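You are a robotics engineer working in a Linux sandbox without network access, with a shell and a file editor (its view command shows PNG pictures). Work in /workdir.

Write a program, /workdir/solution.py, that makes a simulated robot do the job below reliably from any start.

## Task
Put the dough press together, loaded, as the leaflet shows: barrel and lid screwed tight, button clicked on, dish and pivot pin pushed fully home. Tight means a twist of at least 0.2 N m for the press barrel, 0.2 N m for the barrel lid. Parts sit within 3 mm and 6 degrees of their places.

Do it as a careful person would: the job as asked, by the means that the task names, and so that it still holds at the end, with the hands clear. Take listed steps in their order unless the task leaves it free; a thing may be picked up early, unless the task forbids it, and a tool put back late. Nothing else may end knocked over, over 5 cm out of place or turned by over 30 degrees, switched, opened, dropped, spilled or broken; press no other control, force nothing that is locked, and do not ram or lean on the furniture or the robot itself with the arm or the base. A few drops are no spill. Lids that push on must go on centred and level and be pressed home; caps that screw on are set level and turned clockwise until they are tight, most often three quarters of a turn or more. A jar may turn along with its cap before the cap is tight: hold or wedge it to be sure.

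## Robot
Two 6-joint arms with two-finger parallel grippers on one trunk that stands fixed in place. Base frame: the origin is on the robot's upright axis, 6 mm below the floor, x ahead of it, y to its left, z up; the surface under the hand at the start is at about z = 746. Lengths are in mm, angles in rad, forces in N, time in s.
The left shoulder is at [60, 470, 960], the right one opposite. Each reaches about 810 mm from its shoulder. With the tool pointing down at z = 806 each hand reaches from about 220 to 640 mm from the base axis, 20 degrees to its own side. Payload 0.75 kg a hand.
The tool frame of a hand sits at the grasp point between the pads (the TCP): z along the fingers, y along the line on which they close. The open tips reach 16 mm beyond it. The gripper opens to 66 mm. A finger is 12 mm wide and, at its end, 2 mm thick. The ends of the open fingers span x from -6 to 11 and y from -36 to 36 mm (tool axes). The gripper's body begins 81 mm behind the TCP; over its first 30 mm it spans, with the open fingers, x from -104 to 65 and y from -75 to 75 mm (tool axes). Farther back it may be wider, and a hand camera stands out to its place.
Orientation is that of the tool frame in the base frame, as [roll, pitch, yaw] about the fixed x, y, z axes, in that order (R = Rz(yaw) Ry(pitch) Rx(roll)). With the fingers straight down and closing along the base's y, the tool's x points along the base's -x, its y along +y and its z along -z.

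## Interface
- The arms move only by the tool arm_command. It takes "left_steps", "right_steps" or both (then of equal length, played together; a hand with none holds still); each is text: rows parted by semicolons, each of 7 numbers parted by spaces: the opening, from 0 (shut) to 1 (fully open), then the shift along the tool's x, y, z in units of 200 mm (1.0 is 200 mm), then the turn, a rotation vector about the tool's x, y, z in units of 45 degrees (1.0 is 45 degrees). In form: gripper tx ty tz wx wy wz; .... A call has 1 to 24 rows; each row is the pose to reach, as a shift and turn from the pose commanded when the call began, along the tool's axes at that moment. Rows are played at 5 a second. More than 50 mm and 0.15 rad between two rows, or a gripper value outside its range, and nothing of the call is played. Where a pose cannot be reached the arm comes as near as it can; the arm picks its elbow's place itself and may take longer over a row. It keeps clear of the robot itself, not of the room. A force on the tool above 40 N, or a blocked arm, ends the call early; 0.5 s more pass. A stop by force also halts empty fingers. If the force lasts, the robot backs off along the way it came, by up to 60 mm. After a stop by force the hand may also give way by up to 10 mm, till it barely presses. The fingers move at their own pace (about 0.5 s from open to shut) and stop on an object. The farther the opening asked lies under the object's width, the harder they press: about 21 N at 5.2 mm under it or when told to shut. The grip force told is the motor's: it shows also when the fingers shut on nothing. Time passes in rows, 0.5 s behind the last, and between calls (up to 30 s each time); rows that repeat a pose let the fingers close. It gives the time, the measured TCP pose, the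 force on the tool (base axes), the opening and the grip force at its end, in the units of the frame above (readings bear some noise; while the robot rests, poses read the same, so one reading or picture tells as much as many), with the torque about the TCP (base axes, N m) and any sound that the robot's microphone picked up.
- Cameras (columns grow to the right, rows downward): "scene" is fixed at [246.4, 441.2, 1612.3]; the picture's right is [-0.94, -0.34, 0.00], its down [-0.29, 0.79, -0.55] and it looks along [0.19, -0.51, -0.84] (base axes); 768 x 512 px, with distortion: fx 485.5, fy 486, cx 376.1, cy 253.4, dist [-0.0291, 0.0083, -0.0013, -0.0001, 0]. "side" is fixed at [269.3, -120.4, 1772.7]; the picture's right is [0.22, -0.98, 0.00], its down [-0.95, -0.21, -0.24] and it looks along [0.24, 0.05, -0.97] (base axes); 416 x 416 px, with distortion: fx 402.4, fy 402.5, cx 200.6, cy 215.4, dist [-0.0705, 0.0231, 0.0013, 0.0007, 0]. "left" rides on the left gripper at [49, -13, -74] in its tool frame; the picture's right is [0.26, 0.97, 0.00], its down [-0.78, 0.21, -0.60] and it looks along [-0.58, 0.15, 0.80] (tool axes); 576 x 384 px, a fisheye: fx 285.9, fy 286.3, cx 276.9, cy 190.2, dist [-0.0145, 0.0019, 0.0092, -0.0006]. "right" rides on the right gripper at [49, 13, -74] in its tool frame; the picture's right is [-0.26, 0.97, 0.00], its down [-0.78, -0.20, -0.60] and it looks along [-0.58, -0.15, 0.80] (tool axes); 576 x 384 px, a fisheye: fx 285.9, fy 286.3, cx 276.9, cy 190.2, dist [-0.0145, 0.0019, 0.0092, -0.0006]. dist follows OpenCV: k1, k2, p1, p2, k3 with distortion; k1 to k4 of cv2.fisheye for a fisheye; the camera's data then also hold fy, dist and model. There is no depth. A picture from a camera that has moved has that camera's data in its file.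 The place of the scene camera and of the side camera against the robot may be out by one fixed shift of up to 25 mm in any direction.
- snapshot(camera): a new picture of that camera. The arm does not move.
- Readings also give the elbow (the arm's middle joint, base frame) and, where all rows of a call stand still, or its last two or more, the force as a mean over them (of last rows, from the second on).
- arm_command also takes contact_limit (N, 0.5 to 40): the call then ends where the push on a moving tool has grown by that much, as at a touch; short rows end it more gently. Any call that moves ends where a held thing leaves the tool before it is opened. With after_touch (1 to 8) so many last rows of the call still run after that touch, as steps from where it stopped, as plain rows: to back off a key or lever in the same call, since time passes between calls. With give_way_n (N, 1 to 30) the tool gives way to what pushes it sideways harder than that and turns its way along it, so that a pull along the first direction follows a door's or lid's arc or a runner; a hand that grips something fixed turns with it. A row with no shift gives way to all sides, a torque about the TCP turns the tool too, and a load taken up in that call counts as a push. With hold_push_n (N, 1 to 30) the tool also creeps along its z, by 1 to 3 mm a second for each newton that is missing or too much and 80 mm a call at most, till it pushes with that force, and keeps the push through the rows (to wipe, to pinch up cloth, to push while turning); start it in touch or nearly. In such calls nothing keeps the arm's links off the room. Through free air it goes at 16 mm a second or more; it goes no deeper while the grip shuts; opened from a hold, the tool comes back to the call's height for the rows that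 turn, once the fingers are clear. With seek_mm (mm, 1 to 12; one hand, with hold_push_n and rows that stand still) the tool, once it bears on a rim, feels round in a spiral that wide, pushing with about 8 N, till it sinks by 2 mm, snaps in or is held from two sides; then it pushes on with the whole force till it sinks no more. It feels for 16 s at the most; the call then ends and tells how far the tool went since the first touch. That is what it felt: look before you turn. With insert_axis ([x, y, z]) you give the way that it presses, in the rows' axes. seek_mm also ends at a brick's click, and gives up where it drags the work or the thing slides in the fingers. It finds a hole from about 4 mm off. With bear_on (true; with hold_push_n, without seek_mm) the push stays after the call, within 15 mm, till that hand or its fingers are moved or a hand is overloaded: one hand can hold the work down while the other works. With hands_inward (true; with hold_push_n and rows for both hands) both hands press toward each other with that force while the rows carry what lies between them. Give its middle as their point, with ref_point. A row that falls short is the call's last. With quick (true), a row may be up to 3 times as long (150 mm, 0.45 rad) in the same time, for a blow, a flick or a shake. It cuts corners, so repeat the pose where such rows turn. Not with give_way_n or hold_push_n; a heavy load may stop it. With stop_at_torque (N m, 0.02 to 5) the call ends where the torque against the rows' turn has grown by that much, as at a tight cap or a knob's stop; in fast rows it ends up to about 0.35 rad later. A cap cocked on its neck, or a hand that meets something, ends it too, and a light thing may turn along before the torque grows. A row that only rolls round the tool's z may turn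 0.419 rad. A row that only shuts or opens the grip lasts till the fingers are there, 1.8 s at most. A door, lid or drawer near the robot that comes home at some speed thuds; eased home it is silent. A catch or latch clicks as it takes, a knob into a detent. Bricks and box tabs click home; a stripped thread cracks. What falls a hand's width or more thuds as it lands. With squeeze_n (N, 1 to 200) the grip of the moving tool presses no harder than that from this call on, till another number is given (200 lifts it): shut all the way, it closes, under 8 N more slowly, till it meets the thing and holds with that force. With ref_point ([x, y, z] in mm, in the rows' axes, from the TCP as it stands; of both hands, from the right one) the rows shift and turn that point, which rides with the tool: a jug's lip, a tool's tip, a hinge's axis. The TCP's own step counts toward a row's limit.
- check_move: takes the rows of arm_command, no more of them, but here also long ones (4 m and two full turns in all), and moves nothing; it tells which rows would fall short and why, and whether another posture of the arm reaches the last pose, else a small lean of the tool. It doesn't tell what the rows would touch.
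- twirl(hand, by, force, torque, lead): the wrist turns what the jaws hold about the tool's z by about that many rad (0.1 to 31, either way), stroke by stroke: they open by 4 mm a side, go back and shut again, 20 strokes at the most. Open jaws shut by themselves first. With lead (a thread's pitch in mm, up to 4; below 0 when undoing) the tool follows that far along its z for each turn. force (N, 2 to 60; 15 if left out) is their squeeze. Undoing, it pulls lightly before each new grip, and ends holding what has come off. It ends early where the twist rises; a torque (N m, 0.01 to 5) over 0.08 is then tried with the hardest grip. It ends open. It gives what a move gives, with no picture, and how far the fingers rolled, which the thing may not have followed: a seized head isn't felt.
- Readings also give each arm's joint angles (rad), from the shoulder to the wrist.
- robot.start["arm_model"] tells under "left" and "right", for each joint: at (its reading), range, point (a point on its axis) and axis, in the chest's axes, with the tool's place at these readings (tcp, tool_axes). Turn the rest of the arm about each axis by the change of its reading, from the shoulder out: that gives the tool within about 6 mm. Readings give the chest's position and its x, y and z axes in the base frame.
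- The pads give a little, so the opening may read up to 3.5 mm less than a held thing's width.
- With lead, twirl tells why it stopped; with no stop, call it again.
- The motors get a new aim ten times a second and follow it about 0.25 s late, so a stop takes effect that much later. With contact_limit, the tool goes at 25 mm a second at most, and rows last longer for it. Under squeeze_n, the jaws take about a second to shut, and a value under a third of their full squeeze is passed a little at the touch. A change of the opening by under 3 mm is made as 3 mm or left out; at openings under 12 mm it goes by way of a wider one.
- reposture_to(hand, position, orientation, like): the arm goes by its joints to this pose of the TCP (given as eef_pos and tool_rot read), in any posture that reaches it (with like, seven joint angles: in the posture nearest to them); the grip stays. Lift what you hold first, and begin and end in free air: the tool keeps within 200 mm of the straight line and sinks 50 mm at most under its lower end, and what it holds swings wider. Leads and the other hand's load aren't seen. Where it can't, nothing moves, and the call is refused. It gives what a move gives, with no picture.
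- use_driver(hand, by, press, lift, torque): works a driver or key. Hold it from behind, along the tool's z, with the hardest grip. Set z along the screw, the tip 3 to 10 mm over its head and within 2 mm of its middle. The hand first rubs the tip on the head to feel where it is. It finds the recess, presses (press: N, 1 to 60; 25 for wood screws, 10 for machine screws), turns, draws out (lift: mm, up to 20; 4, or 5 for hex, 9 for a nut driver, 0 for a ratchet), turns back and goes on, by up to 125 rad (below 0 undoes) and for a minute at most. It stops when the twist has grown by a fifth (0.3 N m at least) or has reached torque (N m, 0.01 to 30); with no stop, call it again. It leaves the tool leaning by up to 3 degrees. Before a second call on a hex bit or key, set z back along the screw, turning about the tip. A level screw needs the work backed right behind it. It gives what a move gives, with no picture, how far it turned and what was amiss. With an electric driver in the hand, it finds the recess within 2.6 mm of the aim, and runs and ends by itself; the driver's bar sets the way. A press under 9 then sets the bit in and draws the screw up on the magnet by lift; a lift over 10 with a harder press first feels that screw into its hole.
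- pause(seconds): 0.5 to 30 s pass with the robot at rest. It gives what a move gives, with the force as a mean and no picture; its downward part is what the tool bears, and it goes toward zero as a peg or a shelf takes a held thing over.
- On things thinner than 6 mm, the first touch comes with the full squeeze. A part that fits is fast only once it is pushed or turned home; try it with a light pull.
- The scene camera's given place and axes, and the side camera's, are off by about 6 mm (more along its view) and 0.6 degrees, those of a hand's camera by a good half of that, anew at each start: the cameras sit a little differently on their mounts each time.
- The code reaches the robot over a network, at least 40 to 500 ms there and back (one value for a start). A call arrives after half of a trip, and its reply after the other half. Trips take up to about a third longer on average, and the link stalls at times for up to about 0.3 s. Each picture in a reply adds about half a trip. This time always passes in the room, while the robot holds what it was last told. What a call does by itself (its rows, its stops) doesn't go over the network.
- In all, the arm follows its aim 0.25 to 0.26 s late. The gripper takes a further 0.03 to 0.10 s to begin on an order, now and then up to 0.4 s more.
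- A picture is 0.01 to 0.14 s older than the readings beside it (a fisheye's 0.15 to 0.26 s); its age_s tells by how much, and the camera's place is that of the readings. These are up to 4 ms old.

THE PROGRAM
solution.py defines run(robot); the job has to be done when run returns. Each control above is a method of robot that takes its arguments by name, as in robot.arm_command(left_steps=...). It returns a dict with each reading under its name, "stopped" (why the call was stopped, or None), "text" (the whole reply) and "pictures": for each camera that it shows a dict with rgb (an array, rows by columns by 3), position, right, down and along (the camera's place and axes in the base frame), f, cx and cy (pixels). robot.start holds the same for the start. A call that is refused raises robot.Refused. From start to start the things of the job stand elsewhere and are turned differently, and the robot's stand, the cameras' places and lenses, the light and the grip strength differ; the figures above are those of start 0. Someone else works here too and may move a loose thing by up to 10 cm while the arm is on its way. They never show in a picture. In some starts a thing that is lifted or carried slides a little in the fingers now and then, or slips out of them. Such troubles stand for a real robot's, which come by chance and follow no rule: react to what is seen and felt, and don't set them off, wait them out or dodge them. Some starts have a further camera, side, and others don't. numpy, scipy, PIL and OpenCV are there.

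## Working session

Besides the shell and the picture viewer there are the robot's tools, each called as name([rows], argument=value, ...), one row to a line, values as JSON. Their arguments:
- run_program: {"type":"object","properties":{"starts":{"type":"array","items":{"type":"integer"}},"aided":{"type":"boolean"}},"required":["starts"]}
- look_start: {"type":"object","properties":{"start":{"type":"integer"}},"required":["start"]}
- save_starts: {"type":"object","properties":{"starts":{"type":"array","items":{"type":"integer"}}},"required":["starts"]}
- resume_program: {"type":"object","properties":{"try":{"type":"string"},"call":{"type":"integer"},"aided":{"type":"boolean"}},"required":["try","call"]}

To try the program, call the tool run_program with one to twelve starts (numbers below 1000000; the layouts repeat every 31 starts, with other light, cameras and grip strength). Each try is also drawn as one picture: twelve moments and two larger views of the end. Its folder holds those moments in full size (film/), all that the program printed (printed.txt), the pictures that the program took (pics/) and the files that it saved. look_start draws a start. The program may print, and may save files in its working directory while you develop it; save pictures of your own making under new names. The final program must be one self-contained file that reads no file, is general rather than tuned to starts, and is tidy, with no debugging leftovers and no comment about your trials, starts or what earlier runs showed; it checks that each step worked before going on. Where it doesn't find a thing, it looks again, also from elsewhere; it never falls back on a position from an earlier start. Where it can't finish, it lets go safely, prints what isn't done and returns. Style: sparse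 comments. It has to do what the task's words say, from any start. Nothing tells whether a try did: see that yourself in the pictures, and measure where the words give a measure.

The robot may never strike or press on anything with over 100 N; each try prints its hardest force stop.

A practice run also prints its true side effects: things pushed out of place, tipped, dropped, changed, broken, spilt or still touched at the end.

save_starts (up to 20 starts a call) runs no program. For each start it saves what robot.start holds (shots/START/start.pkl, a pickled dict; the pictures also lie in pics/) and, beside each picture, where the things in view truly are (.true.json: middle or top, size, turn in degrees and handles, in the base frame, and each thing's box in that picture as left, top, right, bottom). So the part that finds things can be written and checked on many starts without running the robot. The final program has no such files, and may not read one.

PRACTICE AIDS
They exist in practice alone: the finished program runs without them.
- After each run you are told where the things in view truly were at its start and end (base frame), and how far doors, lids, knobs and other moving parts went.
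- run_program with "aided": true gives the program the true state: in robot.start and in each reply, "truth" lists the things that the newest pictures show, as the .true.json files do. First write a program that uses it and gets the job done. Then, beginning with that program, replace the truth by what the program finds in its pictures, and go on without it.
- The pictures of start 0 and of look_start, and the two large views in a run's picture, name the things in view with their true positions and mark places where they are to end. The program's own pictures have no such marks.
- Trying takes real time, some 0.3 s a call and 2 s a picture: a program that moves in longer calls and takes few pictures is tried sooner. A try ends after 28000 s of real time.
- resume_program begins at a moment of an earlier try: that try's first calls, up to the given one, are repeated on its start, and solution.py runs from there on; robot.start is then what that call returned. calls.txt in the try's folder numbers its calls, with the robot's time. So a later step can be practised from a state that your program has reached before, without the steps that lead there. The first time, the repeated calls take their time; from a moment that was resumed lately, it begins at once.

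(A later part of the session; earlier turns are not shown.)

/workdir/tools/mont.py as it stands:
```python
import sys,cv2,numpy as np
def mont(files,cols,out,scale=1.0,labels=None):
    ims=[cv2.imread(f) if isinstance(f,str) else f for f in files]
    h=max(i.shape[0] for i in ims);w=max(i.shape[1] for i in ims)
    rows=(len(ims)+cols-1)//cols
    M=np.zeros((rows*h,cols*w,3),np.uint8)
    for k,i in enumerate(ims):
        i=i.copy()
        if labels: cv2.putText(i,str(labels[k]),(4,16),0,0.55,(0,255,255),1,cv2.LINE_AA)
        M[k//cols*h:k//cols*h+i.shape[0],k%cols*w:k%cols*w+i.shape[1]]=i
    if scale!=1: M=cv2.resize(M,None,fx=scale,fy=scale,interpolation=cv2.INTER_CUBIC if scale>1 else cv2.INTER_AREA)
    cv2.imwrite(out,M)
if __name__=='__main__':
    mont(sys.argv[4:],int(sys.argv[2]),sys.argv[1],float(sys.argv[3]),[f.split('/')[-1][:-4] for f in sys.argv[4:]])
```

View /workdir/v/m.png

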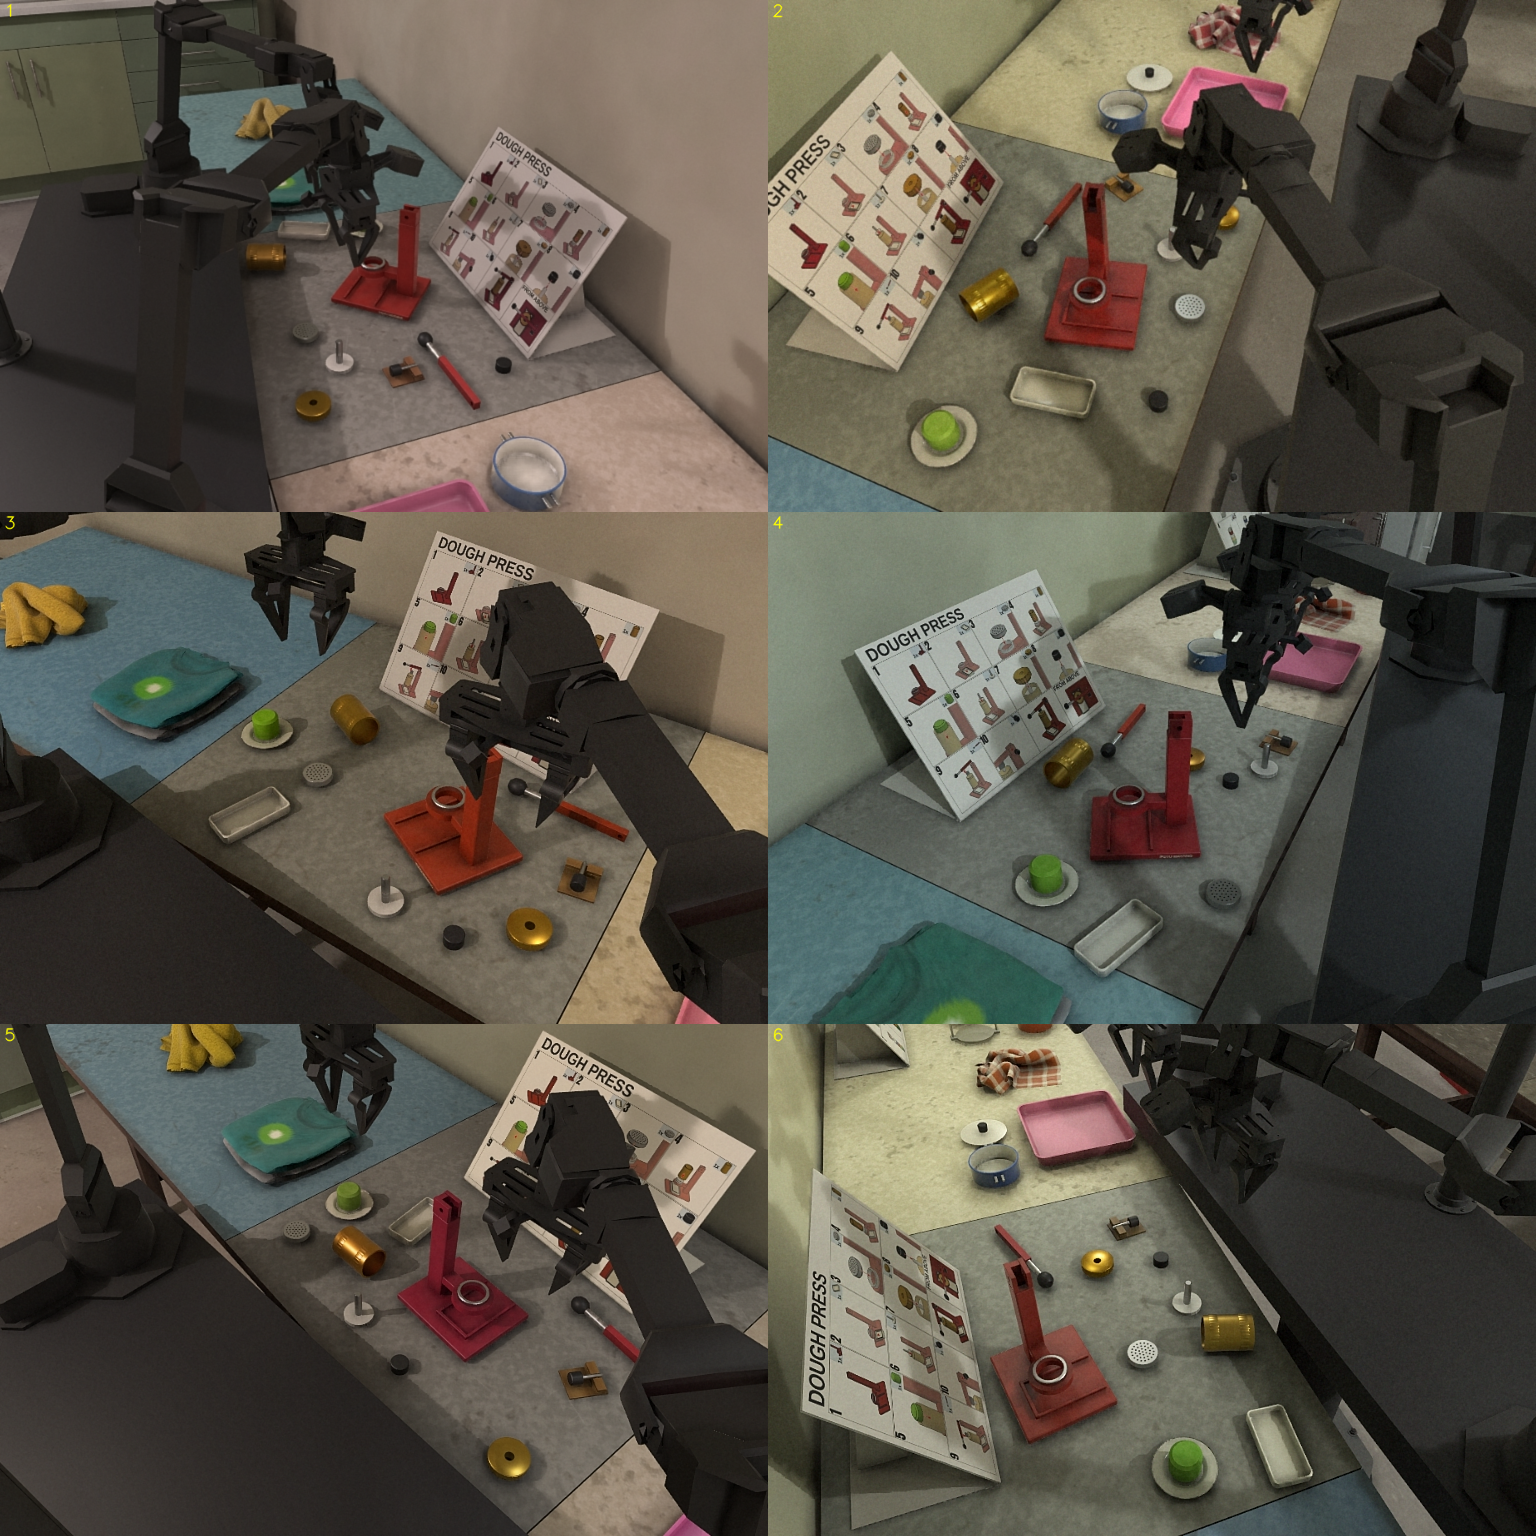

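```bash
cd /workdir; cat > tools/lay.py <<'E'
import json,glob,pickle
def truth(s):
    T={}
    for f in glob.glob(f'/workdir/shots/{s}/pics/*.true.json'):
        for t in json.load(open(f))['things']: T[t['name']]=t
    return T
if __name__=='__main__':
  N=['dough press stand','catch dish','noodle die','press barrel','dough roll','plunger','barrel lid','thrust button','press lever','pivot pin','leaflet']
  print(N)
  for s in range(40):
    T=truth(s)
    d=pickle.load(open(f'/workdir/shots/{s}/start.pkl','rb'))
    o=f'{s:2d} {"S" if "side" in d["pictures"] else "-"} z{T["dough press stand"]["foot_top_z"][0]:.0f} '
    for n in N:
        t=T.get(n)
        o+='| --- ' if t is None else f'|{t["centre"][0]:.0f},{t["centre"][1]:.0f}'+(f',{t["yaw"]:.0f}' if n in('dough press stand','catch dish','press barrel','press lever','pivot pin','leaflet') else '')+(f' T{t["tilt"]}' if t['tilt'] not in (0,2) and n not in ('press barrel','pivot pin') or (n in ('press barrel','pivot pin') and t['tilt']!=90) else '')
    print(o, [k for k in T if k not in N+['pin cradle','dough saucer']] if s<3 else '')
E
python3 tools/lay.py; python3 - <<'E'
import cv2
import sys; sys.path.insert(0,'/workdir/tools')
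from mont import mont
mont([f'/workdir/shots/{i}/pics/000_{c}.png' for i in (7,8,9) for c in ('left','right')],2,'/workdir/v/m.png',1.3)
E
```

```text
['dough press stand', 'catch dish', 'noodle die', 'press barrel', 'dough roll', 'plunger', 'barrel lid', 'thrust button', 'press lever', 'pivot pin', 'leaflet']
 0 S z746 |558,-52,-101|458,271,-40|495,123|376,-3,116|599,165|412,-390|410,-108|627,77|608,-269,-75|511,-209,-115| ---  []
 1 S z734 |454,145,-36|336,417,70|281,46|238,292,-14|475,403|328,-47|265,-144|606,-121|507,-109,-78|433,-94,-84|726,107,-83 ['blue tiffin tin']
 2 S z747 |506,50,-79|509,222,-85|361,18|668,106,60|627,330|425,-95|357,-194|361,188|646,-95,-97|559,-219,-120| ---  ['pink tray']
 3 S z748 |478,78,-113|317,337,-101|448,322|576,358,70|470,469|329,77|411,-94|340,-27|635,-22,-84|533,-102,-75|785,196,-93 
 4 S z732 |474,119,-156|423,331,158|318,210|648,35,-93|557,281|332,-106|464,-76|377,-46|610,-126,-89|327,-196,-101| ---  
 5 S z744 |428,53,84|521,240,94|342,374|378,245,-93|462,365|297,159|273,-168|275,43|552,-161,-99|456,-167,-126| ---  
 6 S z741 |546,27,-85|291,255,170|402,37|270,64,158|423,233|291,-33|398,-176|289,-144|516,-252,-76|314,-253,-89| ---  
 7 S z737 |534,44,-85|593,223,78|433,396|385,115,-130|538,339|392,-204|376,-79|667,115|665,-58,-100|499,-113,-122| ---  
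 8 S z746 |545,44,153|327,312,1|421,277|358,126,34|529,256|340,-2|379,-239|421,-116|535,-233,-93|465,-274,-97| ---  
 9 S z748 |381,22,172|409,331,-169|599,169|633,43,106|591,318|356,188|328,-188|439,185|595,-128,-120|478,-204,-111| ---  
10 S z748 |464,6,-93|316,68,-69|386,222|507,166,-61|584,285|325,-126|473,-182|587,164|581,-217,-72|359,-238,-62|762,77,-94 
11 S z736 |460,-56,-92|303,89,145|313,-71|576,101,127|455,232|453,95|605,-357|271,-285|602,-183,-96|423,-282,-123|762,47,-94 
12 S z734 |387,135,-178|261,389,-77|262,137|306,280,-174|449,292|236,20|418,-13|205,-91|513,-140,-88|394,-117,-112|675,182,-102 
13 S z749 |548,-45,-103|423,121,-5|336,7|691,-68,-144|603,216|367,-90|383,-186|490,-175|677,-274,-92|539,-270,-129| ---  
14 S z745 |434,-93,58|362,294,49|370,180|524,100,98|495,236|280,-125|320,-282|260,4|606,-167,-70|460,-293,-112| ---  
15 S z742 |544,120,-8|336,244,-160|570,264|493,-48,129|472,273|237,67|377,30|360,132|609,-124,-79|488,-262,-117| ---  
16 S z732 |477,100,9|296,314,12|389,244|612,277,-125|420,355|274,-68|236,-186|237,75|497,-147,-113|362,-203,-113|678,-50,-93 
17 S z747 |591,105,-132|312,370,-176|289,-6|519,-72,-2|457,304|311,154|400,-49|423,-217|607,-207,-107|342,-185,-117| ---  
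18 S z733 |454,86,-28|341,364,-172|292,135|648,46,-118|489,282|342,-188|527,-91|427,-205|653,-119,-89|395,-94,-92| ---  
19 S z733 |549,51,59|263,68,-26|372,99|370,282,20|520,236|379,-19|244,-229|393,-170|540,-178,-130|336,-261,-98| ---  
20 S z738 |594,38,-8|444,308,-124|442,161|391,55,100|623,197|445,-86|365,-206|472,32|580,-150,-116|478,-191,-126| ---  
21 S z732 |529,160,-88|426,422,-81|373,253|334,102,-12|561,342|350,-124|473,-16|616,-184|541,-44,-95|443,-136,-101| ---  
22 S z738 |486,87,91|377,326,-98|270,254|307,105,-83|505,271|362,-61|264,-122|377,201|519,-200,-109|375,-186,-129| ---  
23 S z749 |533,63,-59|279,242,94|354,159|259,102,5|415,304|351,-43|465,-297|457,-215|569,-174,-99|371,-188,-92| ---  
24 S z733 |387,71,-128|283,323,-102|284,227|566,194,-17|424,269|498,-149|573,-26|458,-277|593,-211,-76|401,-135,-85| ---  
25 S z743 |519,12,-4|365,284,-130|475,156|327,64,82|540,264|348,-295|360,-166|286,150|558,-208,-77|445,-247,-123| ---  
26 S z748 |512,53,156|355,345,25|329,93|286,229,15|479,257|320,-271|273,-185|310,-18|561,-183,-109|443,-124,-126| ---  
27 S z742 |410,-26,1|326,221,113|613,-63|592,121,-87|485,190|266,82|462,-383|258,-101|580,-207,-78|389,-176,-85| ---  
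28 S z742 |315,261,-13|292,403,76|568,102|559,343,-134|459,458|288,103|327,-107|510,-84|435,52,-58|326,-24,-90| ---  
29 S z738 |272,86,-115|282,280,4|531,47|461,222,87|399,336|434,-12|315,-93|410,-81|527,-173,-85|368,-197,-130| ---  
30 S z745 |556,106,-158|372,16,47|304,224|353,355,-123|559,272|334,-227|393,-124|480,-207|630,-173,-107|513,-132,-110| ---  
31 S z746 |558,-52,-101|458,271,-40|495,123|376,-3,116|599,165|412,-390|410,-109|627,77|608,-270,-75|510,-209,-115| ---  
32 S z734 |454,145,-36|336,417,70|281,46|238,292,-14|475,403|328,-47|265,-144|606,-121|507,-109,-78|433,-94,-84| ---  
33 S z747 |506,50,-79|509,222,-85|361,18|668,106,60|627,330|425,-95|357,-194|361,188|646,-95,-97|559,-219,-120| ---  
34 S z748 |478,78,-113|317,337,-101|448,323|576,359,70|470,469|329,77|411,-94|340,-27|635,-22,-84|533,-101,-75| ---  
35 S z732 |474,119,-156|423,331,158|318,210|648,35,-93|557,281|332,-106|464,-76|377,-46|610,-126,-89|327,-196,-101| ---  
36 S z744 |428,53,84|521,240,94|342,374|378,245,-93|462,365|297,159|273,-168|275,43|552,-161,-99|456,-167,-126| ---  
37 S z741 |546,27,-85|291,255,170|402,37|270,64,158|423,233|291,-33|398,-176|289,-144|516,-252,-76|314,-253,-89| ---  
38 S z737 |534,44,-85|593,223,78|433,396|385,115,-130|538,340|392,-204|376,-79|667,115|665,-58,-100|499,-112,-122| ---  
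39 S z746 |545,44,153|327,312,1|421,277|358,126,34|529,256|340,-2|379,-239|421,-116|535,-233,-93|465,-274,-97|768,-137,-90 
```

View /workdir/v/m.png

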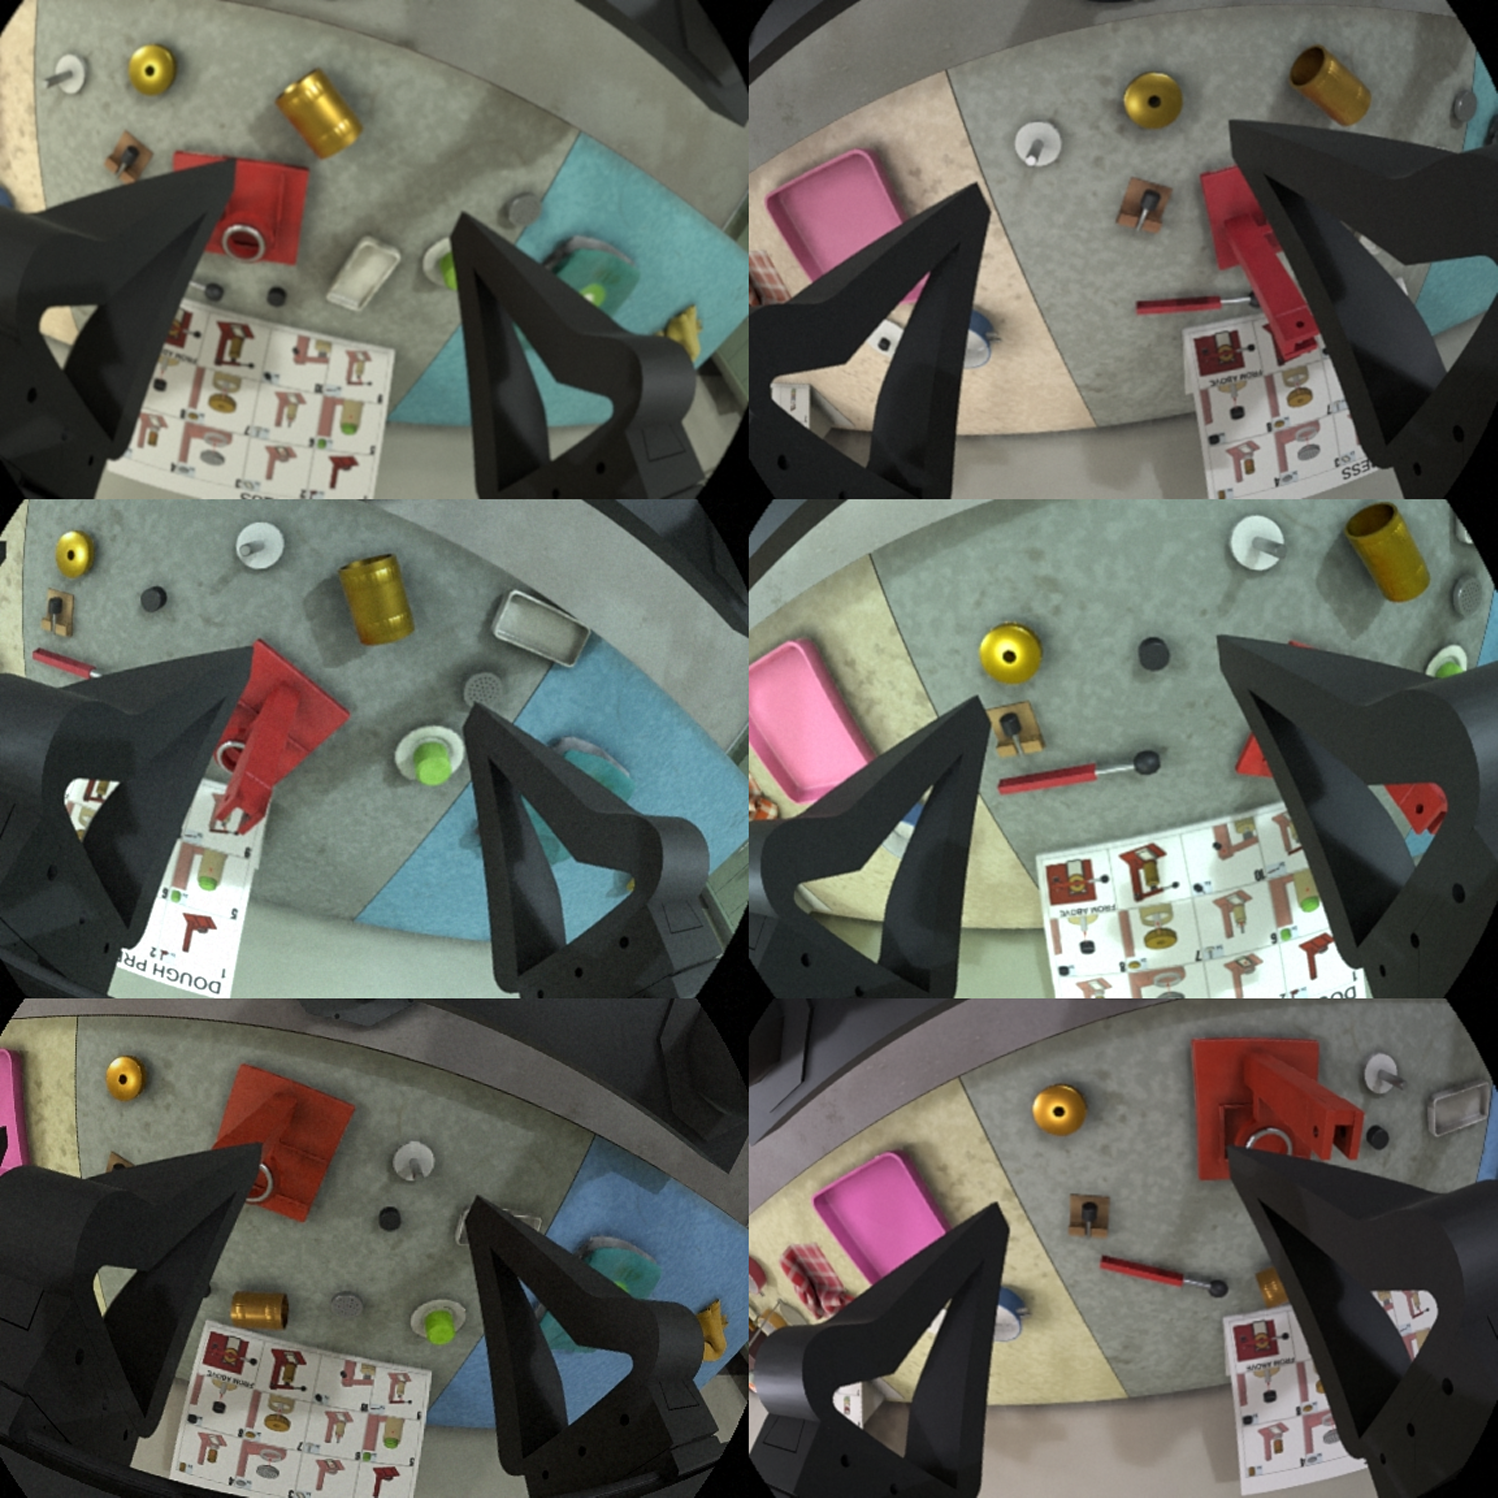

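```bash
cd /workdir; cat > solution.py <<'E'
import numpy as np, os, sys, pickle, time
from scipy.spatial.transform import Rotation as Rot

def pose(r,h):
    T=np.eye(4); T[:3,:3]=Rot.from_euler('xyz',r[h+'_tool_rot']).as_matrix(); T[:3,3]=r[h+'_eef_pos']; return T
def mk(R,p):
    T=np.eye(4);T[:3,:3]=R;T[:3,3]=p;return T
DOWN=np.diag([-1.,1,-1])
def run(robot):
    print(os.getcwd(), os.listdir('.'), os.path.exists('/workdir/tools'), os.cpu_count())
    print([a for a in dir(robot) if not a.startswith('_')])
    r=robot.start
    print([ (t['name'],t['centre']) for t in r['truth']] if 'truth' in r else None)
    cmd={h:pose(r,h) for h in('left','right')}
    def go(h,T,g=1):
        D=np.linalg.inv(cmd[h])@T
        rv=Rot.from_matrix(D[:3,:3]).as_rotvec(); p=D[:3,3]
        n=int(max(np.linalg.norm(p)/40,np.linalg.norm(rv)/0.13))+1
        rows=[[g,*(p*(i+1)/n/200),*(rv*(i+1)/n/(np.pi/4))] for i in range(n)]
        r=robot.arm_command(**{h+'_steps':';'.join(' '.join('%.5f'%v for v in x) for x in rows)})
        cmd[h]=T
        M=pose(r,h)
        print('goal',T[:3,3].round(1),'got',M[:3,3].round(1),'rot err',np.degrees(Rot.from_matrix(M[:3,:3]@T[:3,:3].T).as_rotvec()).round(2),list(r['pictures']),r['stopped'],r['t'])
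        return r
    R=Rot.from_euler('y',-35,degrees=True).as_matrix()@DOWN
    r=go('left',mk(R,[560,300,1060]))
    print(r['text'])
    for x,z in((690,1010),(630,935)):
      for y in (350,260,170,80):
        if y<150 and z<1000: z=1000
        r=go('left',mk(R,[x,y,z]))
        s=robot.snapshot(camera='left')
      r=go('left',mk(R,[600,350,1040]))
    print(s['text'])
    print(list(s))
E
```

```text
(no output)
```

run_program(starts=[3], aided=true)

```text
start 3: the program ran to its end; ended at 19 s after 19 calls; force stops 0; side effects: none; picture: runs/003_start3/film.png
truly, at the start (base frame, mm): dough press stand middle [478.0, 78.0, 851.0], turned -113.0 degrees; catch dish middle [317.0, 337.0, 757.0], turned -101.0 degrees; noodle die middle [448.0, 322.0, 756.0], turned 70.0 degrees; dough roll middle [470.0, 469.0, 773.0], turned -81.0 degrees; plunger middle [329.0, 77.0, 777.0], turned -89.0 degrees; press lever middle [635.0, -22.0, 760.0], turned -84.0 degrees; pivot pin middle [533.0, -102.0, 762.0], turned -75.0 degrees; press barrel middle [576.0, 358.0, 777.0], turned 70.0 degrees; barrel lid middle [411.0, -94.0, 758.0], turned 22.0 degrees; thrust button middle [340.0, -27.0, 757.0], turned 124.0 degrees; pin cradle middle [531.0, -103.0, 756.0], turned -74.0 degrees; dough saucer middle [470.0, 469.0, 755.0], turned -81.0 degrees; leaflet middle [785.0, 196.0, 881.0], turned -93.0 degrees; pink tray middle [458.0, -397.0, 763.0], turned -83.0 degrees
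truly, at the end (base frame, mm): dough press stand middle [478.0, 78.0, 851.0], turned -113.0 degrees; catch dish middle [317.0, 337.0, 757.0], turned -101.0 degrees; noodle die middle [448.0, 322.0, 756.0], turned 70.0 degrees; dough roll middle [470.0, 469.0, 773.0], turned -81.0 degrees; plunger middle [329.0, 77.0, 777.0], turned -89.0 degrees; press lever middle [635.0, -22.0, 760.0], turned -84.0 degrees; pivot pin middle [533.0, -102.0, 762.0], turned -75.0 degrees; press barrel middle [576.0, 358.0, 777.0], turned 70.0 degrees; barrel lid middle [411.0, -94.0, 758.0], turned 22.0 degrees; thrust button middle [340.0, -27.0, 757.0], turned 124.0 degrees; dough saucer middle [470.0, 469.0, 755.0], turned -81.0 degrees; pin cradle middle [531.0, -103.0, 756.0], turned -74.0 degrees; folded teal t-shirt middle [431.0, 698.0, 778.0]; folded grey t-shirt middle [427.0, 691.0, 758.0]; leaflet middle [785.0, 196.0, 881.0], turned -93.0 degrees; pink tray middle [458.0, -397.0, 763.0], turned -83.0 degrees
/workdir/runs/003_start3 ['.link', 'solution.py', 'printed.txt', 'pics'] True 2
['Refused', 'start']
[('dough press stand', [478.0, 78.0, 851.0]), ('catch dish', [317.0, 337.0, 757.0]), ('noodle die', [448.0, 322.0, 756.0]), ('dough roll', [470.0, 469.0, 773.0]), ('plunger', [329.0, 77.0, 777.0]), ('press lever', [635.0, -22.0, 760.0]), ('pivot pin', [533.0, -102.0, 762.0]), ('press barrel', [576.0, 358.0, 777.0]), ('barrel lid', [411.0, -94.0, 758.0]), ('thrust button', [340.0, -27.0, 757.0]), ('pin cradle', [531.0, -103.0, 756.0]), ('dough saucer', [470.0, 469.0, 755.0]), ('leaflet', [785.0, 196.0, 881.0]), ('pink tray', [458.0, -397.0, 763.0])]
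goal [ 560.  300. 1060.] got [ 554.9  298.7 1059.8] rot err [-0.17  0.68 -0.32] [] None 1.7
t: 1.7
left_eef_pos: [554.9, 298.7, 1059.8]
left_tool_rot: [-3.138, 0.599, 3.138]
left_contact_force: [-8.1, 3.3, -2.8]
left_moment: [0.0, 0.2, -0.02]
left_gripper_width: 66.0
left_finger_force: 0.0
left_joint angles: [0.419, 0.204, 0.0, 1.422, -0.274, 0.974, 0.504]
left_elbow: [168.8, 421.9, 1241.9]
right_eef_pos: [346.6, -72.0, 1027.2]
right_tool_rot: [-3.129, -0.009, -3.14]
right_contact_force: [2.2, 4.3, 2.5]
right_moment: [-0.17, 0.05, -0.05]
right_gripper_width: 66.0
right_finger_force: 0.1
right_joint angles: [0.946, 0.497, 0.0, 0.969, 0.002, 1.691, 0.944]
right_elbow: [174.1, -311.9, 1195.1]
left joints allow a turn about the tool's z of: [3.491, -2.443]
chest position: [0.2, -0.1, 960.0]
chest axes: [[1.0, 0.0, 0.0], [0.0, 1.0, 0.0], [0.0, 0.0, 1.0]]
goal [ 690.  350. 1010.] got [ 686.5  349.8 1008.2] rot err [-0.31  0.28 -0.12] [] None 3.2
goal [ 690.  260. 1010.] got [ 689.9  261.5 1010.9] rot err [-0.31  0.39 -0.31] [] None 4.8
goal [ 690.  170. 1010.] got [ 690.3  237.4 1011.4] rot err [-0.26  0.22 -0.39] [] None 6.0
goal [ 690.   80. 1010.] got [ 689.2  234.1 1010.2] rot err [-0.17  0.34 -0.32] [] None 7.2
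goal [ 600.  350. 1040.] got [ 601.   501.1 1026.4] rot err [-0.65  1.71 -0.23] [] None 9.9
goal [630. 350. 935.] got [627.2 505.3 942.3] rot err [-0.64 -0.18  0.04] [] None 11.2
goal [630. 260. 935.] got [625.9 413.8 936.4] rot err [-0.64  0.1  -0.07] [] None 12.8
goal [630. 170. 935.] got [626.1 323.9 936.6] rot err [-0.4   0.22 -0.08] [] None 14.4
goal [ 630.   80. 1000.] got [ 625.8  235.8 1000.1] rot err [-0.17  0.22 -0.21] [] None 16.1
goal [ 600.  350. 1040.] got [ 600.6  502.2 1026.3] rot err [-0.6   1.42 -0.2 ] [] None 18.6
taken
['stopped', 'text', 'taken', 'truth', 'pictures']
```

```bash
cd /workdir; ls runs/003_start3 runs/003_start3/pics; cat runs/003_start3/calls.txt | cut -c1-200 | head -5; python3 - <<'E'
import cv2,glob
import sys; sys.path.insert(0,'/workdir/tools')
from mont import mont
fs=sorted(glob.glob('/workdir/runs/003_start3/pics/*left.png'))
print(fs)
ims=[cv2.rotate(cv2.imread(f),cv2.ROTATE_180) for f in fs[-8:]]
mont([ims[i] for i in (0,1,2,7)],2,'/workdir/v/m.png',1.6)
E
```

```text
runs/003_start3:
calls.txt
film
film.png
pics
printed.txt
solution.py

runs/003_start3/pics:
000_left.json
000_left.png
000_right.json
000_right.png
000_scene.json
000_scene.png
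000_side.json
000_side.png
003_left.json
003_left.png
005_left.json
005_left.png
008_left.json
008_left.png
010_left.json
010_left.png
014_left.json
014_left.png
016_left.json
016_left.png
018_left.json
018_left.png
020_left.json
020_left.png
1 1.7 s arm_command
2 3.2 s arm_command
3 3.4 s snapshot
4 4.8 s arm_command
5 5.0 s snapshot
['/workdir/runs/003_start3/pics/000_left.png', '/workdir/runs/003_start3/pics/003_left.png', '/workdir/runs/003_start3/pics/005_left.png', '/workdir/runs/003_start3/pics/008_left.png', '/workdir/runs/003_start3/pics/010_left.png', '/workdir/runs/003_start3/pics/014_left.png', '/workdir/runs/003_start3/pics/016_left.png', '/workdir/runs/003_start3/pics/018_left.png', '/workdir/runs/003_start3/pics/020_left.png']
```

View /workdir/v/m.png

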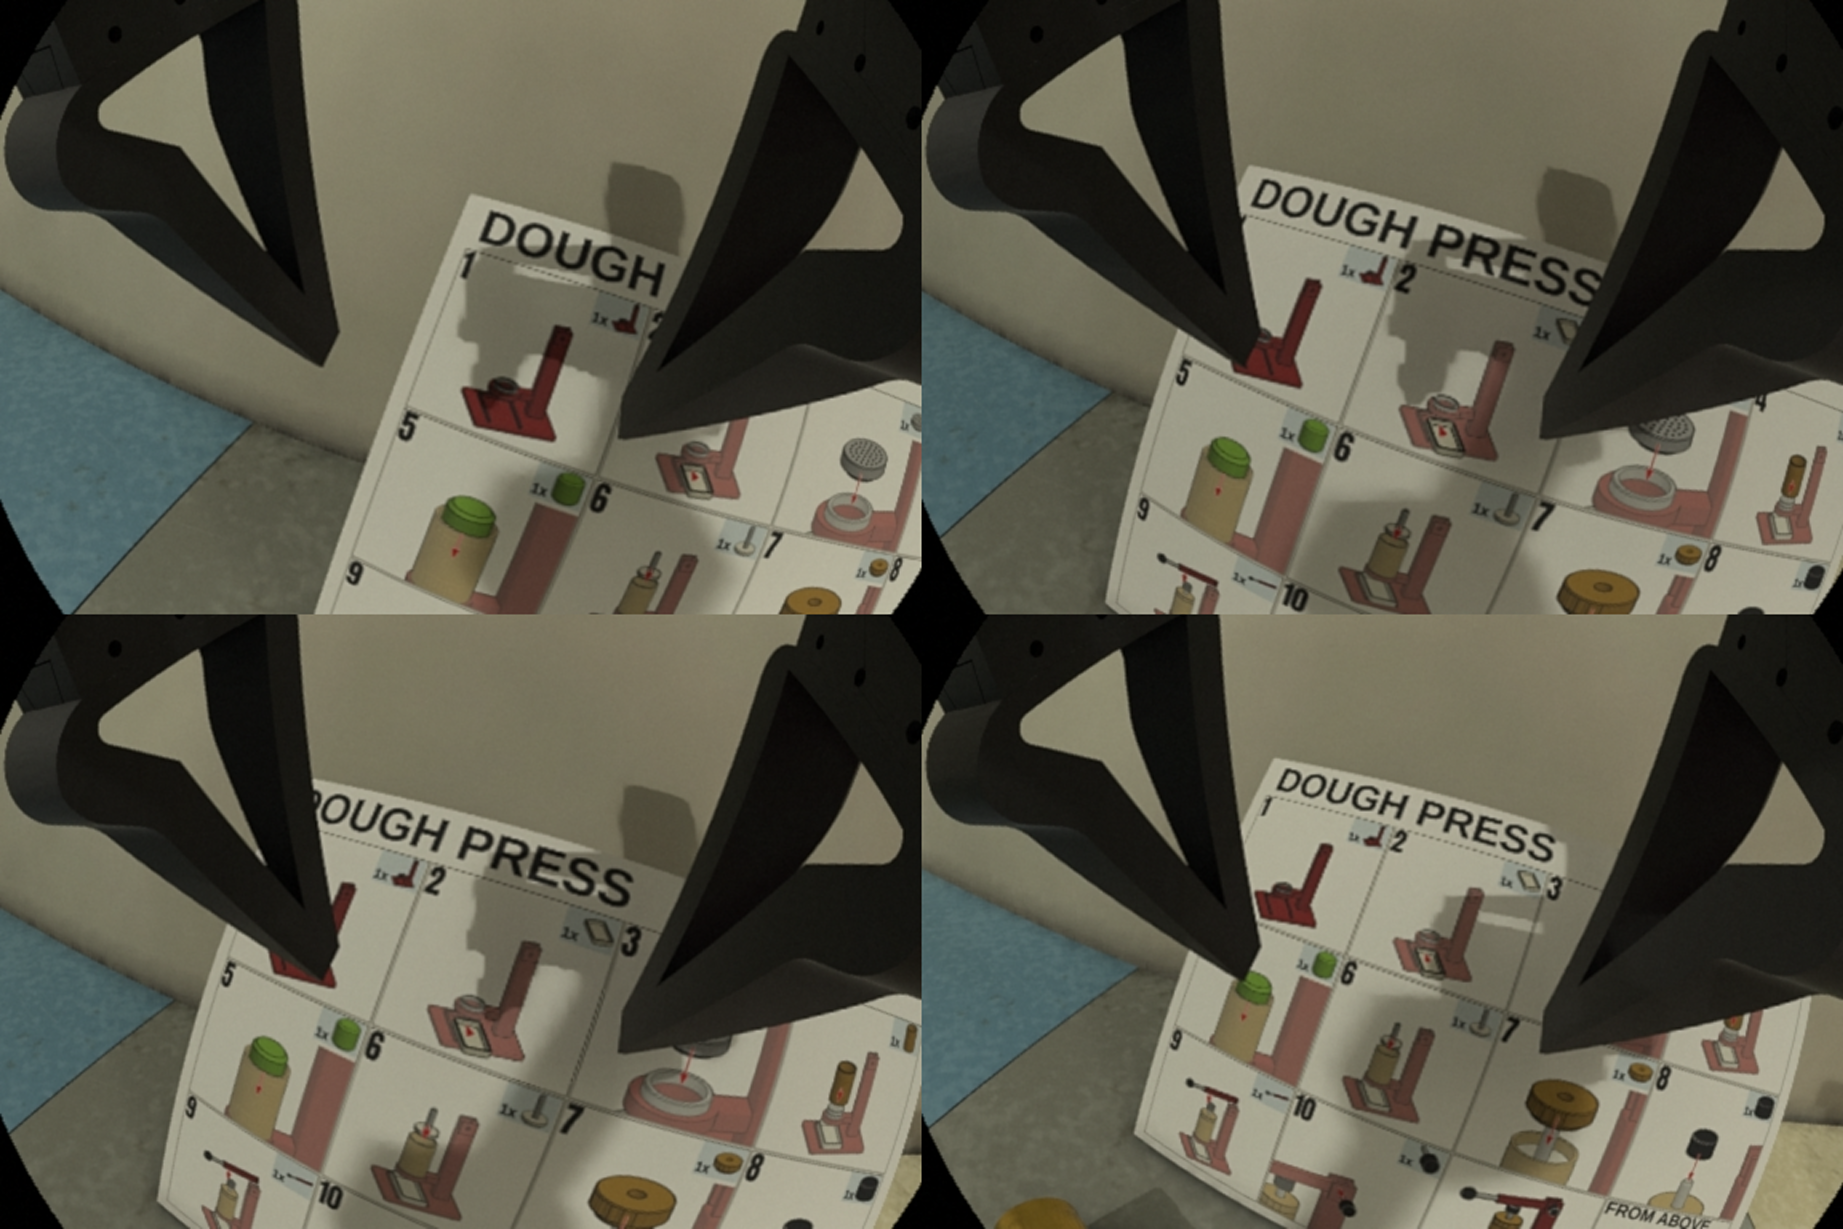

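```bash
cd /workdir; mkdir -p dev
cat > dev/x.py <<'E'
import numpy as np, pickle, json, time
from scipy.spatial.transform import Rotation as Rot
np.set_printoptions(precision=2,suppress=True,linewidth=170)
rad=np.radians; deg=np.degrees
def rx(a): c,s=np.cos(a),np.sin(a); return np.array([[1,0,0],[0,c,-s],[0,s,c]])
def ry(a): c,s=np.cos(a),np.sin(a); return np.array([[c,0,s],[0,1,0],[-s,0,c]])
def rz(a): c,s=np.cos(a),np.sin(a); return np.array([[c,-s,0],[s,c,0],[0,0,1]])
def mk(R=None,p=(0,0,0)):
    T=np.eye(4)
    if R is not None: T[:3,:3]=R
    T[:3,3]=p; return T
def tr(x=0,y=0,z=0): return mk(None,(x,y,z))
inv=np.linalg.inv
def rv(R): return Rot.from_matrix(R[:3,:3]).as_rotvec()
def ex(v): return Rot.from_rotvec(v).as_matrix()
def pose(r,h): return mk(Rot.from_euler('xyz',r[h+'_tool_rot']).as_matrix(),r[h+'_eef_pos'])
DOWN=np.diag([-1.,1,-1])
RT=np.array([[0,0,1.],[0,1,0],[-1,0,0]])
LO=np.array([-3.054,-1.815,0.25,-3.054,-1.83,-3.054]); HI=np.array([3.054,1.221,3.106,3.054,2.199,3.054])
SG={'left':-1,'right':1}
def qin(h,q7): s=SG[h]; return np.array([s*q7[0],q7[1],q7[3],s*q7[4],q7[5],s*q7[6]])
def qout(h,q): s=SG[h]; return [s*q[0],q[1],0.0,q[2],s*q[3],q[4],s*q[5]]
def sh(h): return np.array([60,-470.*SG[h],960])
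def frames(h,q):
    A=mk(rz(q[0]),sh(h)); B=A@mk(ry(q[1])); C=B@mk(ry(q[2]-np.pi/2),(59.55,0,300)); D=C@mk(rx(q[3]),(300,0,0)); E=D@mk(ry(q[4])); F=E@mk(rx(q[5]))
    return A,B,C,D,E,F,F@mk(RT,(199.7,0,0))
def fk(h,q): return frames(h,q)[-1]
def iks(h,T):
    w=T[:3,3]-199.7*T[:3,2]-sh(h); a=np.arctan2(w[1],w[0]); r=np.hypot(w[0],w[1]); d=np.linalg.norm(w); L=np.hypot(59.55,300); o=np.arctan2(59.55,300)
    c=(d*d-L*L-300**2)/(2*L*300)
    if abs(c)>1: return []
    b=np.arccos(c); q2=np.arctan2(r,w[2])-np.arctan2(300*np.sin(b),L+300*c)-o; q3=b+o
    M=(rz(a)@ry(q2+q3-np.pi/2)).T@T[:3,:3]@RT.T
    out=[]
    for s in(1,-1):
        q5=s*np.arccos(np.clip(M[0,0],-1,1)); q4=np.arctan2(s*M[1,0],-s*M[2,0]); q6=np.arctan2(s*M[0,1],s*M[0,2])
        q=np.array([a,q2,q3,q4,q5,q6])
        if (q>=LO).all() and (q<=HI).all(): out.append(q)
    return out
def ik(h,T,ref=None):
    s=iks(h,T)
    if not s: return None
    return min(s,key=lambda q:abs(q[3]) if ref is None else np.abs(q-ref).sum())
def tool(p,az,tilt,roll=0):
    return mk(rz(rad(az))@ry(-rad(tilt))@DOWN@rz(rad(roll)),p)
def azto(h,p): d=np.array(p)[:2]-sh(h)[:2]; return deg(np.arctan2(d[1],d[0]))
class X:
    def __init__(s,robot):
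        s.robot=robot; s.r=robot.start; s.cmd={h:pose(s.r,h) for h in SG}; s.g={h:1. for h in SG}; s.log=[]; s.truth={}
        s.upd(robot.start)
    def upd(s,r):
        for t in r.get('truth',[]): s.truth[t['name']]=t
    def q(s,h): return qin(h,s.r[h+'_joint angles'])
    def T(s,h): return pose(s.r,h)
    def rows(s,h,Ts,g=None,**kw):
        if g is not None: s.g[h]=g
        out=None
        for k in range(0,len(Ts),24):
            I=inv(s.cmd[h]); rows=[]
            for T in Ts[k:k+24]:
                D=I@T; rows.append(' '.join('%.5f'%v for v in [s.g[h],*(D[:3,3]/200),*(rv(D)/(np.pi/4))]))
            s.r=s.robot.arm_command(**{h+'_steps':';'.join(rows)},**kw); s.cmd[h]=T
            s.log.append(('move',h,T,{a:b for a,b in s.r.items() if a!='pictures'}))
            if s.r['stopped']:
                print('STOP',s.r['stopped']); s.cmd[h]=s.T(h); break
        return s.r
    def line(s,h,T,g=None,step=40,astep=0.13,hold=0,**kw):
        A=s.cmd[h]; w=rv(T[:3,:3]@A[:3,:3].T); p=T[:3,3]-A[:3,3]
        n=int(max(np.linalg.norm(p)/step,np.linalg.norm(w)/astep))+1
        return s.rows(h,[mk(ex(w*(i+1)/n)@A[:3,:3],A[:3,3]+p*(i+1)/n) for i in range(n)]+[T]*hold,g,**kw)
    def joint(s,h,T,g=None,hold=0):
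        q0=ik(h,s.cmd[h],s.q(h)); 
        if q0 is None: q0=s.q(h)
        q1=ik(h,T)
        if q1 is None: print('no ik',T[:3,3]); return None
        for n in range(1,200):
            Ts=[fk(h,q0+(q1-q0)*i/n) for i in range(n+1)]
            if all(np.linalg.norm(a[:3,3]-b[:3,3])<45 and np.linalg.norm(rv(inv(a)@b))<0.14 for a,b in zip(Ts,Ts[1:])): break
        return s.rows(h,Ts[1:]+[T]*hold,g)
    def snap(s,c,tag=''):
        r=s.robot.snapshot(camera=c); s.upd(r)
        s.log.append(('snap',c,tag,r,{a:b for a,b in s.r.items() if a!='pictures'}))
        return r['pictures'][c]
    def show(s,h,t=''):
        M=s.T(h); C=s.cmd[h]
        print(t,h,'t',s.r['t'],'pos',M[:3,3],'err',M[:3,3]-C[:3,3],'rot',deg(rv(M[:3,:3]@C[:3,:3].T)),'F',s.r[h+'_contact_force'],'M',s.r[h+'_moment'],'w',s.r[h+'_gripper_width'],s.r[h+'_finger_force'])
    def save(s): pickle.dump(s.log,open('log.pkl','wb'))
CAM={}
for h,sg in(('left',1),('right',-1)):
    r=np.array([.26*sg,.97,0]);a=np.array([-.58,.15*sg,.80]);a/=np.linalg.norm(a);r-=a*(r@a);r/=np.linalg.norm(r)
    CAM[h]=mk(np.c_[r,np.cross(a,r),a],(49,-13*sg,-74))
def lookat(h,target,az,tilt,dist,off=18,roll=0):
    R=tool((0,0,0),az,tilt,roll)[:3,:3]
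    d=R@CAM[h][:3,:3]@np.array([0,-np.sin(rad(off)),np.cos(rad(off))])
    return mk(R,np.array(target)-d*dist-R@CAM[h][:3,3])
E
python3 - <<'E'
import sys; sys.path.insert(0,'/workdir/dev')
from x import *
for s in range(3):
  d=pickle.load(open(f'/workdir/shots/{s}/start.pkl','rb'))
  for h in SG:
    q=qin(h,d['arm_model'][h]['at']); T=fk(h,q); P=pose(d,h)
    p=d['pictures'][h]; C=mk(np.c_[p['right'],p['down'],p['along']],p['position']); D=inv(P)@C
    print(h,(T-P)[:3,3],deg(rv(inv(T)@P)),ik(h,T)-q, D[:3,3],deg(rv(inv(CAM[h])@D)),p['f'],p['cx'],p['cy'],p['dist'],d['chest position'])
E
cat > solution.py <<'E'
import sys; sys.path.insert(0,'/workdir/dev')
from x import *
def run(robot):
    x=X(robot); tt=x.truth
    z0=tt['dough press stand']['foot_top_z'][0]
    park={h:tool((300,-SG[h]*380,1080),0,0) for h in SG}
    for h in SG: x.joint(h,park[h])
    x.snap('scene'); x.snap('side')
    for n in ['catch dish','noodle die','press barrel','dough roll','plunger','barrel lid','thrust button','pivot pin','press lever']:
        c=np.array(tt[n]['centre']); h='left' if c[1]>60 else 'right'
        top=tt[n]['foot_top_z'][1]
        az=azto(h,c)
        for tilt,dist,daz in ((0,125,0),(30,125,40),(30,125,-40)):
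            T=lookat(h,c,az+daz,tilt,dist+(top-c[2])*0.7,off=12)
            if ik(h,T) is None: print(n,'noik'); continue
            U=tr(0,0,1010-T[2,3])@T
            if tilt==0:
                x.joint(h,U if ik(h,U) is not None else tr(0,0,100)@T)
                x.line(h,T)
            else: x.joint(h,T)
            x.show(h,n); x.snap(h,n)
        x.line(h,tr(0,0,150)@x.cmd[h]); x.joint(h,park[h])
    x.save()
E
```

```text
left [ 0.07 -0.02  0.12] [-0.02 -0.05 -0.  ] [ 0. -0.  0.  0. -0.  0.] [ 47.51 -12.14 -74.45] [0.21 0.18 0.1 ] 285.9 276.9 190.2 [-0.01  0.    0.01 -0.  ] [0.0, -0.1, 959.9]
right [-0.17 -0.08 -0.01] [-0.06 -0.08  0.05] [ 0. -0.  0.  0. -0.  0.] [ 49.06  13.14 -73.94] [ 0.22 -0.29 -0.18] 285.9 276.9 190.2 [-0.01  0.    0.01 -0.  ] [0.0, -0.1, 959.9]
left [-0.4  -0.11  0.13] [-0.01 -0.05 -0.02] [ 0.  0.  0. -0. -0. -0.] [ 48.05 -12.28 -74.7 ] [0.11 0.18 0.11] 285.9 276.9 190.2 [-0.01  0.    0.01 -0.  ] [0.0, -0.0, 960.0]
right [-0.16  0.25  0.09] [-0.03 -0.    0.1 ] [ 0.  0. -0.  0.  0. -0.] [ 49.29  13.19 -73.78] [ 0.03 -0.2  -0.17] 285.9 276.9 190.2 [-0.01  0.    0.01 -0.  ] [0.0, -0.0, 960.0]
left [-0.09  0.09  0.08] [-0.05  0.01  0.  ] [-0. -0.  0. -0. -0. -0.] [ 48.05 -11.94 -74.13] [0.21 0.22 0.08] 285.9 276.9 190.2 [-0.01  0.    0.01 -0.  ] [-0.0, -0.1, 960.1]
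right [0.01 0.19 0.16] [-0.01 -0.05  0.04] [ 0.  0. -0. -0.  0. -0.] [ 49.    13.02 -73.96] [ 0.28 -0.2  -0.16] 285.9 276.9 190.2 [-0.01  0.    0.01 -0.  ] [-0.0, -0.1, 960.1]
```

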